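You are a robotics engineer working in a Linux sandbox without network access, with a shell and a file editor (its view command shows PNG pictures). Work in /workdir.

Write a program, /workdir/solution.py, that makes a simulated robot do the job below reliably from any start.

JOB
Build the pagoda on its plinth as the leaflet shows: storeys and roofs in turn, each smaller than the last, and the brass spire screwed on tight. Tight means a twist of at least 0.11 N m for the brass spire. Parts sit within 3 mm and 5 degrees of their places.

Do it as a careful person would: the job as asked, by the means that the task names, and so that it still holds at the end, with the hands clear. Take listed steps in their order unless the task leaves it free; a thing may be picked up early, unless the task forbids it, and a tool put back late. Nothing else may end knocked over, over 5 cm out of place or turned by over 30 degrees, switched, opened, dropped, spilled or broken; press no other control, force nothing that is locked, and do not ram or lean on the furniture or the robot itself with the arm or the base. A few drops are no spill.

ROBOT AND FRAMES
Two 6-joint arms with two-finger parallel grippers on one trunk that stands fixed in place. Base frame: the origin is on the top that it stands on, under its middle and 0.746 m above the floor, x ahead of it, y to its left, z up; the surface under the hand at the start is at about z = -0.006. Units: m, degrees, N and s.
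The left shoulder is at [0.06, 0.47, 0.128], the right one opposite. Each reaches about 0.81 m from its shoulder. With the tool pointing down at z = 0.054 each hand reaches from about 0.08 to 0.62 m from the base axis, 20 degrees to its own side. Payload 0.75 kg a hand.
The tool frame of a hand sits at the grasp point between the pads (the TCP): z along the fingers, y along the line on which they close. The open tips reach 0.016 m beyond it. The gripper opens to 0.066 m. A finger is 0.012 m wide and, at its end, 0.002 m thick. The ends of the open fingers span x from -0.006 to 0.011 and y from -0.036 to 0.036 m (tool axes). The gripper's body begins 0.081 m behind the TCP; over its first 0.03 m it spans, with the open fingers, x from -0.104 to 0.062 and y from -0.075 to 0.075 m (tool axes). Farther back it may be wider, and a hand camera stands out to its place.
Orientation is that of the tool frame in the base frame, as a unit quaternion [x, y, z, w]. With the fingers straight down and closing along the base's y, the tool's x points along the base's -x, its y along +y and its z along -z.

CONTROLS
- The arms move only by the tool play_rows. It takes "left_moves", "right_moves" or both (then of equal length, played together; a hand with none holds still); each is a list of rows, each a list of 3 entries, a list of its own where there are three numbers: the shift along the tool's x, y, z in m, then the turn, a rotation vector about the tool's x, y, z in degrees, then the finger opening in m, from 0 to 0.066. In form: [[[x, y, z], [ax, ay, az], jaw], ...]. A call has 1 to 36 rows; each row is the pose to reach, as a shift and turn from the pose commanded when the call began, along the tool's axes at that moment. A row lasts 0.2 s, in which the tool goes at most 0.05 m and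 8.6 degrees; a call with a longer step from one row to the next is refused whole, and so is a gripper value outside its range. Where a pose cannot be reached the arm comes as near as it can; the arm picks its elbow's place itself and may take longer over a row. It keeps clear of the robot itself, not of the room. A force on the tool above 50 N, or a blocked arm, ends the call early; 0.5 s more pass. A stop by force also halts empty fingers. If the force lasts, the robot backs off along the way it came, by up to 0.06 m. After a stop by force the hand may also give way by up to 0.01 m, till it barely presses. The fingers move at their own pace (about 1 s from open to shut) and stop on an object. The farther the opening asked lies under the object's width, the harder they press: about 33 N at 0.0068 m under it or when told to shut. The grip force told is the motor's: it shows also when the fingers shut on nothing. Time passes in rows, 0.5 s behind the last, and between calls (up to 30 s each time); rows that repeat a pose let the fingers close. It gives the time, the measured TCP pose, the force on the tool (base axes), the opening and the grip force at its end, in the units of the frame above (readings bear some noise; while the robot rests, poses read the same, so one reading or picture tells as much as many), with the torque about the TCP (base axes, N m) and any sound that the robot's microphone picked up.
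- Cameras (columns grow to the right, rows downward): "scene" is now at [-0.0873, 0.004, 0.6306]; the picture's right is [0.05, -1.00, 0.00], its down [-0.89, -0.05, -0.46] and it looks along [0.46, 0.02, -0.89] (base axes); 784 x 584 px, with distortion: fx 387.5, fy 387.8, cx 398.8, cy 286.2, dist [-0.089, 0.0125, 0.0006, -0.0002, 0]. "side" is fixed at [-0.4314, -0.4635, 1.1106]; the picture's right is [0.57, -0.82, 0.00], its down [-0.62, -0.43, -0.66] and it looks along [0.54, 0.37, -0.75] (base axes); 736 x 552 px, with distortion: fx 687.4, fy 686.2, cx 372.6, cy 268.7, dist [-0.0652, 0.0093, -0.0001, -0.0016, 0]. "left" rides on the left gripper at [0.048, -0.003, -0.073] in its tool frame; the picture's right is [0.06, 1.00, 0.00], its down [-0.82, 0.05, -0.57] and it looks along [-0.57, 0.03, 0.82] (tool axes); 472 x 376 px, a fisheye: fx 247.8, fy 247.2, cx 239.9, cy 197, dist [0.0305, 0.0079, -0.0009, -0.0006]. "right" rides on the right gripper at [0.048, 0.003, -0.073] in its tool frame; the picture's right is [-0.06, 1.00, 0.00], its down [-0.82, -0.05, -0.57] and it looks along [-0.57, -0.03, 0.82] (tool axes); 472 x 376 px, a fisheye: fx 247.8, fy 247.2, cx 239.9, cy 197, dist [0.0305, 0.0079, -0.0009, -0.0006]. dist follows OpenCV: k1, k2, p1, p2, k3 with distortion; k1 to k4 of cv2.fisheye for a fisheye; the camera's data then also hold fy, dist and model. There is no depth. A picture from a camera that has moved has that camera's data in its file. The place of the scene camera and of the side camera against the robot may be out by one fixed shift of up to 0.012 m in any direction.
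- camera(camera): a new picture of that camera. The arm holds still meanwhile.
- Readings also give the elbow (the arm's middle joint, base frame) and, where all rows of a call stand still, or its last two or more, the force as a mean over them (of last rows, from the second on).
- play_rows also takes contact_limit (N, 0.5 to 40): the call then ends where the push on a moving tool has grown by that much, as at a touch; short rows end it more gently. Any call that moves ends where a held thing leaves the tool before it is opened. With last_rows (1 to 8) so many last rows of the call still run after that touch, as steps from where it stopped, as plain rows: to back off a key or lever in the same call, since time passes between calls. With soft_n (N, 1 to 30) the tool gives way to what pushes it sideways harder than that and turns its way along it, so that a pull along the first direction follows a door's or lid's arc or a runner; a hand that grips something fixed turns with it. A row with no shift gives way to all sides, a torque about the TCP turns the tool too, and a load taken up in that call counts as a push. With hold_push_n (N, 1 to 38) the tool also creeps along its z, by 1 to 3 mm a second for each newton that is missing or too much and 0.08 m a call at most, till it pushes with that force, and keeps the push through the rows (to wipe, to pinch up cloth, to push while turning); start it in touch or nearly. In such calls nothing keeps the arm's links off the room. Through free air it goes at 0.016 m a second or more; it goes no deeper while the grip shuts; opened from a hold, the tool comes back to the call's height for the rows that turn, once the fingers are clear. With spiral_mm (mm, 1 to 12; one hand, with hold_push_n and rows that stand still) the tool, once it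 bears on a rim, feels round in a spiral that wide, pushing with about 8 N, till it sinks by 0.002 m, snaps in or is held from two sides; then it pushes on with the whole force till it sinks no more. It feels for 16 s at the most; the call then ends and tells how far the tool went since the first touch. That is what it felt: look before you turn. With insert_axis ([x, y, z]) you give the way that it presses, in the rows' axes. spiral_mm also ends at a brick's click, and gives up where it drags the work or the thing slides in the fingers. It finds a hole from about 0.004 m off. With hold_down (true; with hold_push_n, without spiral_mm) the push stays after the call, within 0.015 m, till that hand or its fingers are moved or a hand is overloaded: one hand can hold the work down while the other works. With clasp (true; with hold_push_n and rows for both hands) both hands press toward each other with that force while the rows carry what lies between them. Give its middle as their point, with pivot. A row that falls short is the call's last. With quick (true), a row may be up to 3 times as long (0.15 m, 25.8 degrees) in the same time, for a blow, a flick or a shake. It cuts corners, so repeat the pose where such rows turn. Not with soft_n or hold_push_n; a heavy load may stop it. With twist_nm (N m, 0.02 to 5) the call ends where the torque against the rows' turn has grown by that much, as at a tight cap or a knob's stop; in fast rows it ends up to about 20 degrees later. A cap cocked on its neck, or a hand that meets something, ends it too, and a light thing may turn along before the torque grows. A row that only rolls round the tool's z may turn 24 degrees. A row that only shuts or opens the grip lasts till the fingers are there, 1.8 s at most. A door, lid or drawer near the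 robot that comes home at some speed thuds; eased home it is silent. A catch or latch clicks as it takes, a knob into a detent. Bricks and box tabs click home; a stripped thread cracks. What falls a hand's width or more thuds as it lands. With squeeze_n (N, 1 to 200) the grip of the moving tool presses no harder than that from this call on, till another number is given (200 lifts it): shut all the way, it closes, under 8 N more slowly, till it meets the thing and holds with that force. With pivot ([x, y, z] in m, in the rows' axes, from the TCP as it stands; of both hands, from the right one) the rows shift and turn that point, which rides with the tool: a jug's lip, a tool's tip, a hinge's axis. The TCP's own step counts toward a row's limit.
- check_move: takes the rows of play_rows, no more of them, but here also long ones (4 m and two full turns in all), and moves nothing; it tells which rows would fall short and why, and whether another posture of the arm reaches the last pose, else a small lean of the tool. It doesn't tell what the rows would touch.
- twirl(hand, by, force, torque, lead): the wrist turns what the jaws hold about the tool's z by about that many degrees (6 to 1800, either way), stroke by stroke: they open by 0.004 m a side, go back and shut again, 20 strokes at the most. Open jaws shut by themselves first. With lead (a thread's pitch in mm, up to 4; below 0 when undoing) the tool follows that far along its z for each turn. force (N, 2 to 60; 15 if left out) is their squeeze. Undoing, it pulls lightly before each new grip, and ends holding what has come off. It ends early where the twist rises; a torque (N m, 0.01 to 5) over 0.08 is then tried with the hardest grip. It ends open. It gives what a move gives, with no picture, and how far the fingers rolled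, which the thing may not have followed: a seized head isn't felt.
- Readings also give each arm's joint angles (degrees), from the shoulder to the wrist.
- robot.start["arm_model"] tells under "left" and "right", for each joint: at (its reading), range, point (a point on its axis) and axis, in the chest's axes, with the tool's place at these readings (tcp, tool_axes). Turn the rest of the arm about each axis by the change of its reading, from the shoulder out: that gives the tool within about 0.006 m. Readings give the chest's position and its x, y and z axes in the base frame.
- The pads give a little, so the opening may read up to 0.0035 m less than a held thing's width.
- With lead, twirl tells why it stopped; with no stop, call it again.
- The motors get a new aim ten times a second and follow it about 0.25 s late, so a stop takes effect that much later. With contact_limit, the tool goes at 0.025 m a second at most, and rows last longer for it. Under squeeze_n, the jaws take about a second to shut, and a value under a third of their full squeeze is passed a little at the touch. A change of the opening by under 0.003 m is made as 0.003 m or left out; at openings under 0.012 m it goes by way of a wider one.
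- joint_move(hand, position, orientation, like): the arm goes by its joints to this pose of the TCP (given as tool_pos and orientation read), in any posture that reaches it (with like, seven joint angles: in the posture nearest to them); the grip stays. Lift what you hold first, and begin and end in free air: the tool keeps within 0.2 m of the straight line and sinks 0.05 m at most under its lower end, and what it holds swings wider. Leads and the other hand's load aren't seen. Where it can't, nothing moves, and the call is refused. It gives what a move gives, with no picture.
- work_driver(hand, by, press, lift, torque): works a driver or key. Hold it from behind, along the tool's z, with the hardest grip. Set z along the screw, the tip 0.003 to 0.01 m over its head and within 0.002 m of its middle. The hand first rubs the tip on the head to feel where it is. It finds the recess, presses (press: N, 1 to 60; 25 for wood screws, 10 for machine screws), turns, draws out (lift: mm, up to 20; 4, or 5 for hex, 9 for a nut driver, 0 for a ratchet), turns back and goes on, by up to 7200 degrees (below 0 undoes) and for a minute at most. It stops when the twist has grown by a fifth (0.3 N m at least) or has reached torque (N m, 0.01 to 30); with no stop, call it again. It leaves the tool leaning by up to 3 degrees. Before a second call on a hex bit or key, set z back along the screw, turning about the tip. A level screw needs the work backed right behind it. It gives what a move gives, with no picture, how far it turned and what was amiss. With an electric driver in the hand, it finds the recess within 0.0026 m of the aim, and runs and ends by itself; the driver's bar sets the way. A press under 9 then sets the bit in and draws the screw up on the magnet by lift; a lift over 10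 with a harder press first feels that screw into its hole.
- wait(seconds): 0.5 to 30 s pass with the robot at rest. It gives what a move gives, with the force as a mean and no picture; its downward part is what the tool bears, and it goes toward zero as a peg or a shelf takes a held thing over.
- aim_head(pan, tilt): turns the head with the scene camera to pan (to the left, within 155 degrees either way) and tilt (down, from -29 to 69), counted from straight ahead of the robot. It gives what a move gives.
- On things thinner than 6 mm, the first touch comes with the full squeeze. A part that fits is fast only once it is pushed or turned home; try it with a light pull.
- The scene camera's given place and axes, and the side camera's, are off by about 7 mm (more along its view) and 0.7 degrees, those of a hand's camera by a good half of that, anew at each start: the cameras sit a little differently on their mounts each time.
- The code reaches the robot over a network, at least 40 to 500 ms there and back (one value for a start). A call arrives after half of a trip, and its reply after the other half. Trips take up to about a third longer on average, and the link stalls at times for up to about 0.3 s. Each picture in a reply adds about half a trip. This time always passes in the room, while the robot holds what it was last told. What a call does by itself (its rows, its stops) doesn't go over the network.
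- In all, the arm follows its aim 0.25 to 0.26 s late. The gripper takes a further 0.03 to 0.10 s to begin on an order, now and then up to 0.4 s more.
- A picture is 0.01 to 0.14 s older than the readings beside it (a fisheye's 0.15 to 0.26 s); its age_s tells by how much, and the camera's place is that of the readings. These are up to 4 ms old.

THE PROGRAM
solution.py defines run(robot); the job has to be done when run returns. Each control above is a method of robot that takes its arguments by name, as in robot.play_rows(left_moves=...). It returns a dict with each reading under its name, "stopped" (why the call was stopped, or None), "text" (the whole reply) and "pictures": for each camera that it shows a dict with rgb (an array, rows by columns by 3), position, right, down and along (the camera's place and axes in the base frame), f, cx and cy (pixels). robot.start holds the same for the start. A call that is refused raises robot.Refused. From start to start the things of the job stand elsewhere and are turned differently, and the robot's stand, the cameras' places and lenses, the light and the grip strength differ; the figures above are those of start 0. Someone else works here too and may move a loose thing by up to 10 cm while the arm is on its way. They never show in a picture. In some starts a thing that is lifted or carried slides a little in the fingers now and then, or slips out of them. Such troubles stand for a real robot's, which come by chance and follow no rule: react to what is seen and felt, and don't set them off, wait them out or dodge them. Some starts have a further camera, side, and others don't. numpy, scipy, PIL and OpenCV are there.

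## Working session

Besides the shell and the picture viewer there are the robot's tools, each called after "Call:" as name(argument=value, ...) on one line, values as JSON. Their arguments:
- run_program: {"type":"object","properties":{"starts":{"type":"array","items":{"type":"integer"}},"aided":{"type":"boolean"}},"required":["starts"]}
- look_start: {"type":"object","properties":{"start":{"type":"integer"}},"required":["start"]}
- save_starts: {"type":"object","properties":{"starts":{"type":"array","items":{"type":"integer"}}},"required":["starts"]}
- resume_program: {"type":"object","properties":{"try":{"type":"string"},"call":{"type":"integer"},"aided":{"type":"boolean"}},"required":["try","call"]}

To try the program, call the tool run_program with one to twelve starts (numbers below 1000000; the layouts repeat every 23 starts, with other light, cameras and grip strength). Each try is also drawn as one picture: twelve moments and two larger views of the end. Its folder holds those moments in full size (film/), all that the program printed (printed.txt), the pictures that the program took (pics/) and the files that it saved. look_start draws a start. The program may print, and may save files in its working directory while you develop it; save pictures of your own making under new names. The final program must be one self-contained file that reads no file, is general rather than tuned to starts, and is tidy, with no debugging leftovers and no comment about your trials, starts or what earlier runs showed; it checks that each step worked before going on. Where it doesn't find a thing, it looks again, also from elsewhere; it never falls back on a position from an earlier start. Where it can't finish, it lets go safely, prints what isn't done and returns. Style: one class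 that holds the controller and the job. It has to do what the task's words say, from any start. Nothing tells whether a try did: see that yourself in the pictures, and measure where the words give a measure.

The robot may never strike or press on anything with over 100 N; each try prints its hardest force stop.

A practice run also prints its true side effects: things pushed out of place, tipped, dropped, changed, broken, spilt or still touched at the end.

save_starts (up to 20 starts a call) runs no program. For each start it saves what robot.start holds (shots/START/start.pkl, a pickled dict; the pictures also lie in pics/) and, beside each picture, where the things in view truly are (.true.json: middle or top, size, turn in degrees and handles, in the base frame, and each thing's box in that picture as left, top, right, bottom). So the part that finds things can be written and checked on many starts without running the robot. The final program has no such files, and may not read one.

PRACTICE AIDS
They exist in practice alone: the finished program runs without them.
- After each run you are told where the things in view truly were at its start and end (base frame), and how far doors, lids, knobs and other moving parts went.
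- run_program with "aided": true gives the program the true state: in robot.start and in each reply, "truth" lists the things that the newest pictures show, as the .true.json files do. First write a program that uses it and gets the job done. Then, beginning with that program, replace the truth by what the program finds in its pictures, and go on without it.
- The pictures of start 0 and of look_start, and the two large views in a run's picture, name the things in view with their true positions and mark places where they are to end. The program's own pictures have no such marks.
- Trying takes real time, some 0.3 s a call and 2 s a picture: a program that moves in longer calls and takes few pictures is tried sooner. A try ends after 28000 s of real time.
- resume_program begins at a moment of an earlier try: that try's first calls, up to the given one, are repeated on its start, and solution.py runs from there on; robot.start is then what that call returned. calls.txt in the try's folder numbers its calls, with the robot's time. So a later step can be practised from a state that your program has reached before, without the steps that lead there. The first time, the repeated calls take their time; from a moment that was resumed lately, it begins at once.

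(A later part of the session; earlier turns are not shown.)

View /workdir/pics/a.jpg

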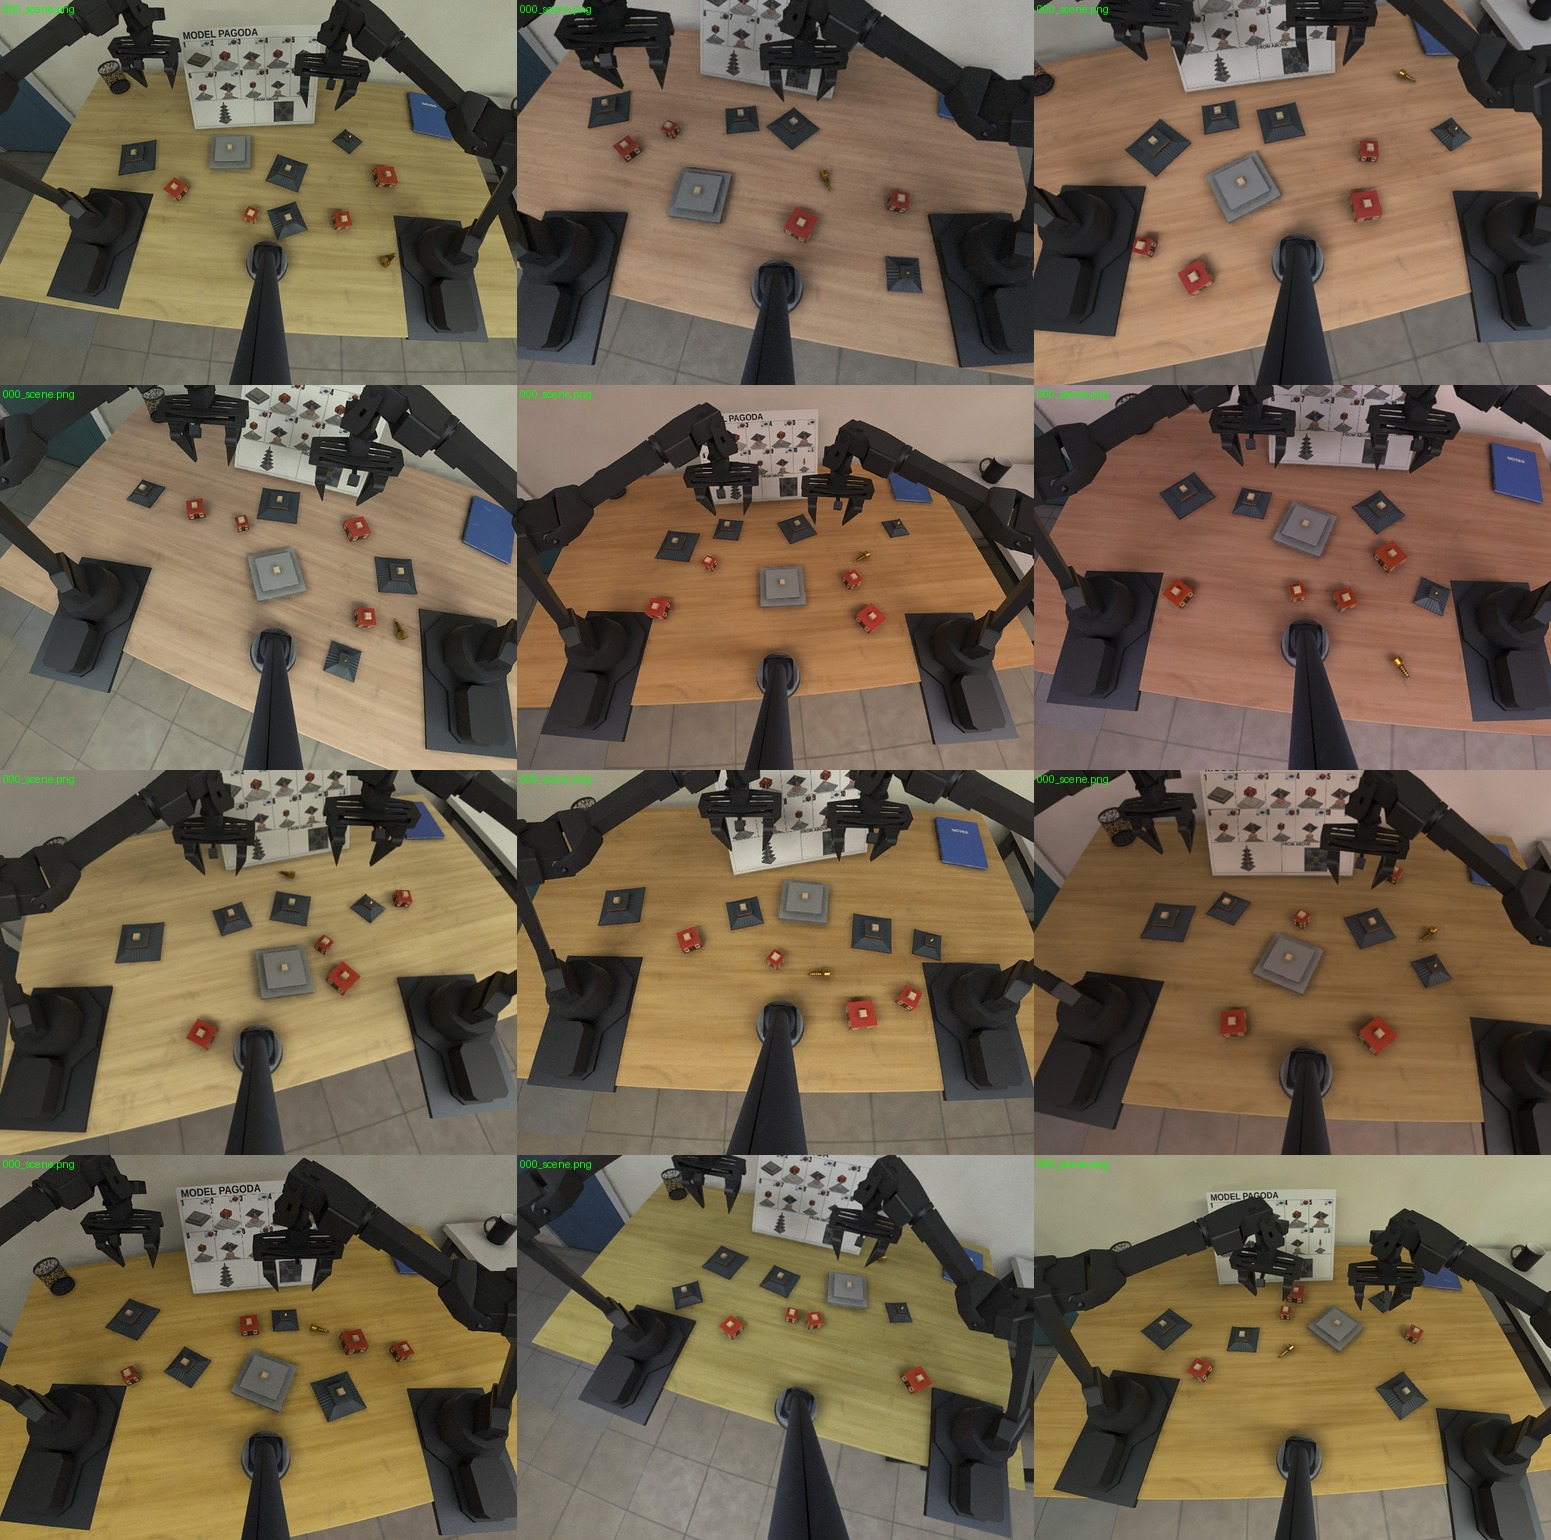

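```bash
cd /workdir && ls -la . src runs && cat src/v0.py && cat src/v1.py
```

```text
.:
total 209916
drwxr-xr-x  7 agent agent      4096 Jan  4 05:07 .
drwxr-xr-x 22 root  root       4096 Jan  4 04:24 ..
-rw-r--r--  1 agent agent      1667 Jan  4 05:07 col.py
-rw-r--r--  1 agent agent       997 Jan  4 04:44 dump.py
-rw-r--r--  1 agent agent      7758 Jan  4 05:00 fing.pkl
-rw-r--r--  1 agent agent      4276 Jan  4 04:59 fing.py
-rw-r--r--  1 agent agent 214835929 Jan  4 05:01 fits.pkl
-rw-r--r--  1 agent agent      6961 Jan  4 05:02 geo.pkl
-rw-r--r--  1 agent agent      1992 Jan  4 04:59 geo.py
-rw-r--r--  1 agent agent      4943 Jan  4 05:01 geo2.py
-rw-r--r--  1 agent agent      2082 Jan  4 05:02 geo3.py
-rw-r--r--  1 agent agent      8186 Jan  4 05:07 geo4.pkl
-rw-r--r--  1 agent agent      4841 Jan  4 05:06 geo4.py
-rw-r--r--  1 agent agent      1375 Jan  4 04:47 kin.py
-rw-r--r--  1 agent agent       687 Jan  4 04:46 mont.py
drwxr-xr-x  2 agent agent      4096 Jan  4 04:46 pics
drwxr-xr-x  6 agent agent      4096 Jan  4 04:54 runs
drwxr-xr-x 25 agent agent      4096 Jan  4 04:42 shots
-rw-r--r--  1 agent agent      3467 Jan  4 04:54 solution.py
drwxr-xr-x  2 agent agent      4096 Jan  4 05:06 src
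drwxr-xr-x  3 agent agent      4096 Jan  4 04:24 start0
-rw-r--r--  1 agent agent      1578 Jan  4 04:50 vis.py

runs:
total 24
drwxr-xr-x 6 agent agent 4096 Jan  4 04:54 .
drwxr-xr-x 7 agent agent 4096 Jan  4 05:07 ..
drwxr-xr-x 4 agent agent 4096 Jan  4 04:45 003_start0
drwxr-xr-x 4 agent agent 4096 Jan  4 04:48 004_start0
drwxr-xr-x 4 agent agent 4096 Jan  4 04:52 005_start0
drwxr-xr-x 4 agent agent 4096 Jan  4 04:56 006_start0

src:
total 24
drwxr-xr-x 2 agent agent 4096 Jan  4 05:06 .
drwxr-xr-x 7 agent agent 4096 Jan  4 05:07 ..
-rw-r--r-- 1 agent agent 5795 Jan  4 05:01 v0.py
-rw-r--r-- 1 agent agent 5477 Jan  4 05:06 v1.py
from types import SimpleNamespace
import cv2
import numpy as np
from scipy.spatial.transform import Rotation

TABLE, RED, WALL, SLATE, STONE, WOOD, BRASS, GOLD, FINGER, RAIL = range(10)
inv = np.linalg.inv

def pose(place=(0, 0, 0), axes=None):
    T = np.eye(4)
    T[:3, 3] = place
    if axes is not None:
        T[:3, :3] = axes
    return T

def twist(x):
    return pose(x[:3], cv2.Rodrigues(np.asarray(x[3:], float))[0])

def untwist(T):
    return np.r_[T[:3, 3], Rotation.from_matrix(T[:3, :3]).as_rotvec()]

def turn(axis, degrees):
    return twist(np.r_[0, 0, 0, np.radians(degrees) * np.eye(3)['xyz'.index(axis)]])

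def carry(T, points):
    return np.asarray(points) @ T[:3, :3].T + T[:3, 3]

def unit(v):
    return v / (np.linalg.norm(v, axis=-1, keepdims=True) + 1e-12)

def lathe(sides, profile):
    r, z = np.array([(0, 0)] + [p[:2] for p in profile], float).T / 1000
    z[0] = z[1]
    stuff = [p[2] for p in profile]
    angle = 2 * np.pi * np.arange(sides) / sides
    out = np.c_[np.cos(angle), np.sin(angle), np.zeros(sides)]
    corner = (out + np.roll(out, -1, 0)) / (1 + np.cos(angle[1]))
    up = np.array([0, 0, 1.0])
    rings = [a * corner + b * up for a, b in zip(r, z)]
    normals = [unit(dz * out - dr * up) for dr, dz in zip(np.diff(r), np.diff(z))]
    edges, planes, stuffs = [], [], []
    for i, n in enumerate(normals):
        if i:
            edges.append(np.stack([np.roll(rings[i], 1, 0), rings[i], normals[i - 1], n], 1))
        if z[i + 1] > z[i]:
            edges.append(np.stack([rings[i], rings[i + 1], n, np.roll(n, -1, 0)], 1))
            planes.append(np.vstack([np.c_[n, (n * rings[i]).sum(1)], np.r_[up, z[i + 1]], np.r_[-up, -z[i]]]))
            stuffs.append([stuff[i]] * sides + [stuff[i + 1], stuff[i - 1]])
    return SimpleNamespace(edges=np.vstack(edges), planes=np.array(planes), stuffs=np.array(stuffs), round=sides > 4)

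def cast(bodies, directions):
    depth = np.full(len(directions), np.inf)
    stuff = np.full(len(directions), TABLE)
    owner = np.full(len(directions), -1)
    face = np.full(len(directions), -1)
    for k, (shape, T) in enumerate(bodies):
        normals = shape.planes[..., :3] @ T[:3, :3].T
        slope = (directions @ normals.reshape(-1, 3).T).reshape(len(directions), *normals.shape[:2])
        t = (shape.planes[..., 3] + normals @ T[:3, 3]) / np.where(np.abs(slope) < 1e-9, 1e-9, slope)
        entry = np.where(slope <= -1e-9, t, -np.inf)
        near = entry.max(2)
        near[(near >= np.where(slope > -1e-9, t, np.inf).min(2)) | (near <= 0)] = np.inf
        rows = np.flatnonzero(near.min(1) < depth)
        solid = near[rows].argmin(1)
        side = entry[rows, solid].argmax(1)
        depth[rows], stuff[rows], owner[rows] = near[rows, solid], shape.stuffs[solid, side], k
        face[rows] = solid * 100 + side
    return depth, stuff, owner, face

def project(view, X):
    k = view.dist
    if view.fisheye:
        r = np.hypot(X[..., 0], X[..., 1]) + 1e-12
        t = np.minimum(np.arctan2(r, X[..., 2]), 1.6)
        s = t * np.polyval([k[3], k[2], k[1], k[0], 1], t * t) / r
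        x, y = X[..., 0] * s, X[..., 1] * s
    else:
        z = np.maximum(X[..., 2], 1e-3)
        a, b = X[..., 0] / z, X[..., 1] / z
        r2 = np.minimum(a * a + b * b, 3)
        s = np.polyval([k[4], k[1], k[0], 1], r2)
        x = a * s + 2 * k[2] * a * b + k[3] * (r2 + 2 * a * a)
        y = b * s + k[2] * (r2 + 2 * b * b) + 2 * k[3] * a * b
    return np.stack([x, y], -1) * view.focal + view.centre

def rays(view, pixels):
    flat = ((np.asarray(pixels, float) - view.centre) / view.focal).reshape(-1, 1, 2)
    undistort = cv2.fisheye.undistortPoints if view.fisheye else cv2.undistortPoints
    flat = undistort(flat, np.eye(3), view.dist).reshape(-1, 2)
    return unit(np.c_[flat, np.ones(len(flat))])

def make_view(picture):
    axes = np.array([picture[k] for k in ('right', 'down', 'along')], float).T
    rgb = np.asarray(picture['rgb'], np.float32)
    return SimpleNamespace(
        rgb=rgb, smooth=cv2.GaussianBlur(rgb, (0, 0), 0.7), size=np.array(rgb.shape[1::-1]),
        pose=pose(picture['position'], Rotation.from_matrix(axes).as_matrix()),
        focal=np.array([picture['f'], picture.get('fy', picture['f'])]), centre=np.array([picture['cx'], picture['cy']]),
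        dist=np.array(picture['dist'], float), fisheye=picture['model'] == 'fisheye')

def sample(image, pixels):
    flat = pixels.reshape(len(pixels), -1, 2).astype(np.float32)
    return cv2.remap(image, flat, None, cv2.INTER_LINEAR, borderMode=cv2.BORDER_REPLICATE).reshape(pixels.shape[:-1] + image.shape[2:])

def inside(view, pixels, margin=3):
    ok = ((pixels > margin) & (pixels < view.size - 1 - margin)).all(-1)
    return ok & (np.linalg.norm(pixels - view.centre, axis=-1) < 268) if view.fisheye else ok

def outline(view, shape, T, others=(), spacing=3):
    a, b, n1, n2 = shape.edges.transpose(1, 0, 2)
    sight = inv(T)[:3, 3] - a
    front1, front2 = (n1 * sight).sum(1) > 0, (n2 * sight).sum(1) > 0
    length = np.linalg.norm(project(view, carry(T, a)) - project(view, carry(T, b)), axis=1)
    count = np.clip(np.round(length / spacing), 1, 30).astype(int) * ((front1 != front2) if shape.round else (front1 | front2))
    edge = np.repeat(np.arange(len(a)), count)
    share = (np.arange(len(edge)) - np.repeat(np.cumsum(count) - count, count) + 0.5) / count[edge]
    points = a[edge] + share[:, None] * (b - a)[edge]
    X = carry(T, points)
    pixels = project(view, X)
    along = unit(project(view, carry(T, points + 1e-4 * unit(b - a)[edge])) - pixels)
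    across = along[:, ::-1] * (1, -1)
    keep = inside(view, pixels)
    return SimpleNamespace(edge=edge[keep], share=share[keep], points=points[keep], pixels=pixels[keep], across=across[keep], X=X[keep])

TONES = {TABLE: (150, 118, 78), RED: (160, 45, 32), WALL: (100, 38, 25), SLATE: (48, 50, 55), STONE: (115, 110, 110),
         WOOD: (180, 145, 110), BRASS: (120, 82, 14), GOLD: (125, 88, 35), FINGER: (30, 30, 30), RAIL: (52, 26, 24)}

def tint(rgb):
    logs = np.log(np.asarray(rgb, np.float32) + 8)
    return np.stack([0.6 * logs.mean(-1), 1.5 * (logs[..., 0] - logs[..., 1]), 1.2 * (logs[..., 1] - logs[..., 2])], -1)

TINTS = tint([TONES[k] for k in sorted(TONES)])

def outline(view, group, T, others=(), spacing=3):
    """Sample points on the edges of a group of parts that a camera sees, with the change of colour to expect."""
    bodies = [(shape, T @ place) for shape, place in group]
    found = []
    for k, (shape, place) in enumerate(group):
        a, b, n1, n2 = shape.edges.transpose(1, 0, 2)
        sight = inv(bodies[k][1])[:3, 3] - a
        front1, front2 = (n1 * sight).sum(1) > 0, (n2 * sight).sum(1) > 0
        a, b = carry(place, a), carry(place, b)
        length = np.linalg.norm(project(view, carry(T, a)) - project(view, carry(T, b)), axis=1)
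        count = np.clip(np.round(length / spacing), 1, 24).astype(int) * ((front1 != front2) if shape.round else (front1 | front2))
        edge = np.repeat(np.arange(len(a)), count)
        share = (np.arange(len(edge)) - np.repeat(np.cumsum(count) - count, count) + 0.5) / count[edge]
        found.append(np.c_[a[edge] + share[:, None] * (b - a)[edge], unit(b - a)[edge], count[edge], edge, share])
    found = np.vstack(found)
    X = carry(T, found[:, :3])
    pixels = project(view, X)
    keep = inside(view, pixels) & (X[:, 2] > 0.01)
    keep[keep] &= ~view.hidden[tuple(np.round(pixels[keep]).astype(int).T[::-1])]
    if keep.any():
        keep[keep] &= cast(bodies + list(others), unit(X[keep]))[0] > np.linalg.norm(X[keep], axis=1) - 0.0006
    if keep.sum() < 8:
        return None
    found, pixels = found[keep], pixels[keep]
    across = unit(project(view, carry(T, found[:, :3] + 1e-4 * found[:, 3:6])) - pixels)[:, ::-1] * (1, -1)
    _, stuff, owner, face = cast(bodies + list(others), rays(view, np.vstack([pixels + 0.9 * across, pixels - 0.9 * across])))
    stuff, owner, face = stuff.reshape(2, -1), owner.reshape(2, -1), face.reshape(2, -1)
    change = TINTS[stuff[0]] - TINTS[stuff[1]]
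    contrast = np.linalg.norm(change, axis=1)
    crease = (stuff == STONE).all(0) & (face[0] != face[1])
    keep = ((contrast > 0.25) & ~np.isin(stuff, (RED, WALL)).all(0) & ~np.isin(stuff, (WOOD, TABLE)).all(0)) | crease
    if keep.sum() < 8:
        return None
    weight = np.where(crease, 0.15, 1) / (0.3 + 0.05 * found[:, 6])
    return SimpleNamespace(points=found[keep, :3], pixels=pixels[keep], across=across[keep], change=unit(change)[keep],
                           crease=crease[keep], weight=weight[keep], stuff=stuff[:, keep], edge=found[keep, 7].astype(int), share=found[keep, 8])

def edge_candidates(view, rim, reach):
    """The four likeliest edges along each sample's normal: offsets in pixels and strengths from 0 to 1."""
    s = np.arange(-reach - 1.5, reach + 1.6, 0.5)
    line = rim.pixels[:, None] + s[:, None] * rim.across[:, None]
    along = 1.3 * rim.across[:, None, ::-1] * (1, -1)
    rgb = (sample(view.smooth, line - along) + sample(view.smooth, line) + sample(view.smooth, line + along)) / 3
    step = tint(rgb[:, 4:]) - tint(rgb[:, :-4])
    match = np.where(rim.crease[:, None], 2.5 * np.abs(step[..., 0]), (step * rim.change[:, None]).sum(2))[:, 1:-1]
    slope = np.linalg.norm(rgb[:, 3:-1] - rgb[:, 1:-3], axis=2)
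    before, here, after = slope[:, :-2], slope[:, 1:-1], slope[:, 2:]
    match = np.maximum(match, 0) ** 2
    strength = np.where((here > before) & (here >= after), match / (match + 0.012), 0)
    offset = s[3:-3] + np.clip(0.25 * (before - after) / np.minimum(before - 2 * here + after, -1e-6), -0.25, 0.25)
    best = np.argsort(-strength, axis=1)[:, :4]
    return np.take_along_axis(offset, best, 1), np.take_along_axis(strength, best, 1)

def fit(view, group, guess, doubt, others=(), start=None, reaches=(6, 3, 2)):
    """Pose of a group in the camera's frame by its edges; doubt is the covariance of the guess in the group's axes."""
    T = guess if start is None else start
    firmness = inv(doubt)
    for reach in reaches:
        rim = outline(view, group, T, others)
        if rim is None:
            return SimpleNamespace(pose=guess, doubt=doubt, score=0.0, support=0.0, rim=None)
        offset, strength = edge_candidates(view, rim, reach)
        X = carry(T, rim.points)
        slope = np.stack([((project(view, X + 1e-5 * axis) - rim.pixels) * rim.across).sum(1) for axis in T[:3, :3].T], 1) / 1e-5
        J = np.c_[slope, np.cross(rim.points, slope)]
        x, strayed = np.zeros(6), untwist(inv(guess) @ T)
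        for blur in np.geomspace(reach / 2, max(0.6, reach / 5), 6):
            miss = offset - (J @ x)[:, None]
            odds = strength * np.exp(-0.5 * (miss / blur) ** 2)
            belief = odds / (odds.sum(1, keepdims=True) + 0.1) * rim.weight[:, None] / max(1, blur ** 2)
            H = J.T @ (J * belief.sum(1)[:, None]) + firmness
            x += np.linalg.solve(H, J.T @ (belief * miss).sum(1) - firmness @ (strayed + x))
        T = T @ twist(x)
    agreed = (strength * np.exp(-0.5 * ((offset - (J @ x)[:, None]) / 0.8) ** 2)).max(1) * rim.weight
    return SimpleNamespace(pose=T, doubt=inv(H), score=agreed.sum() / rim.weight.sum(), support=agreed.sum(), rim=rim)
```

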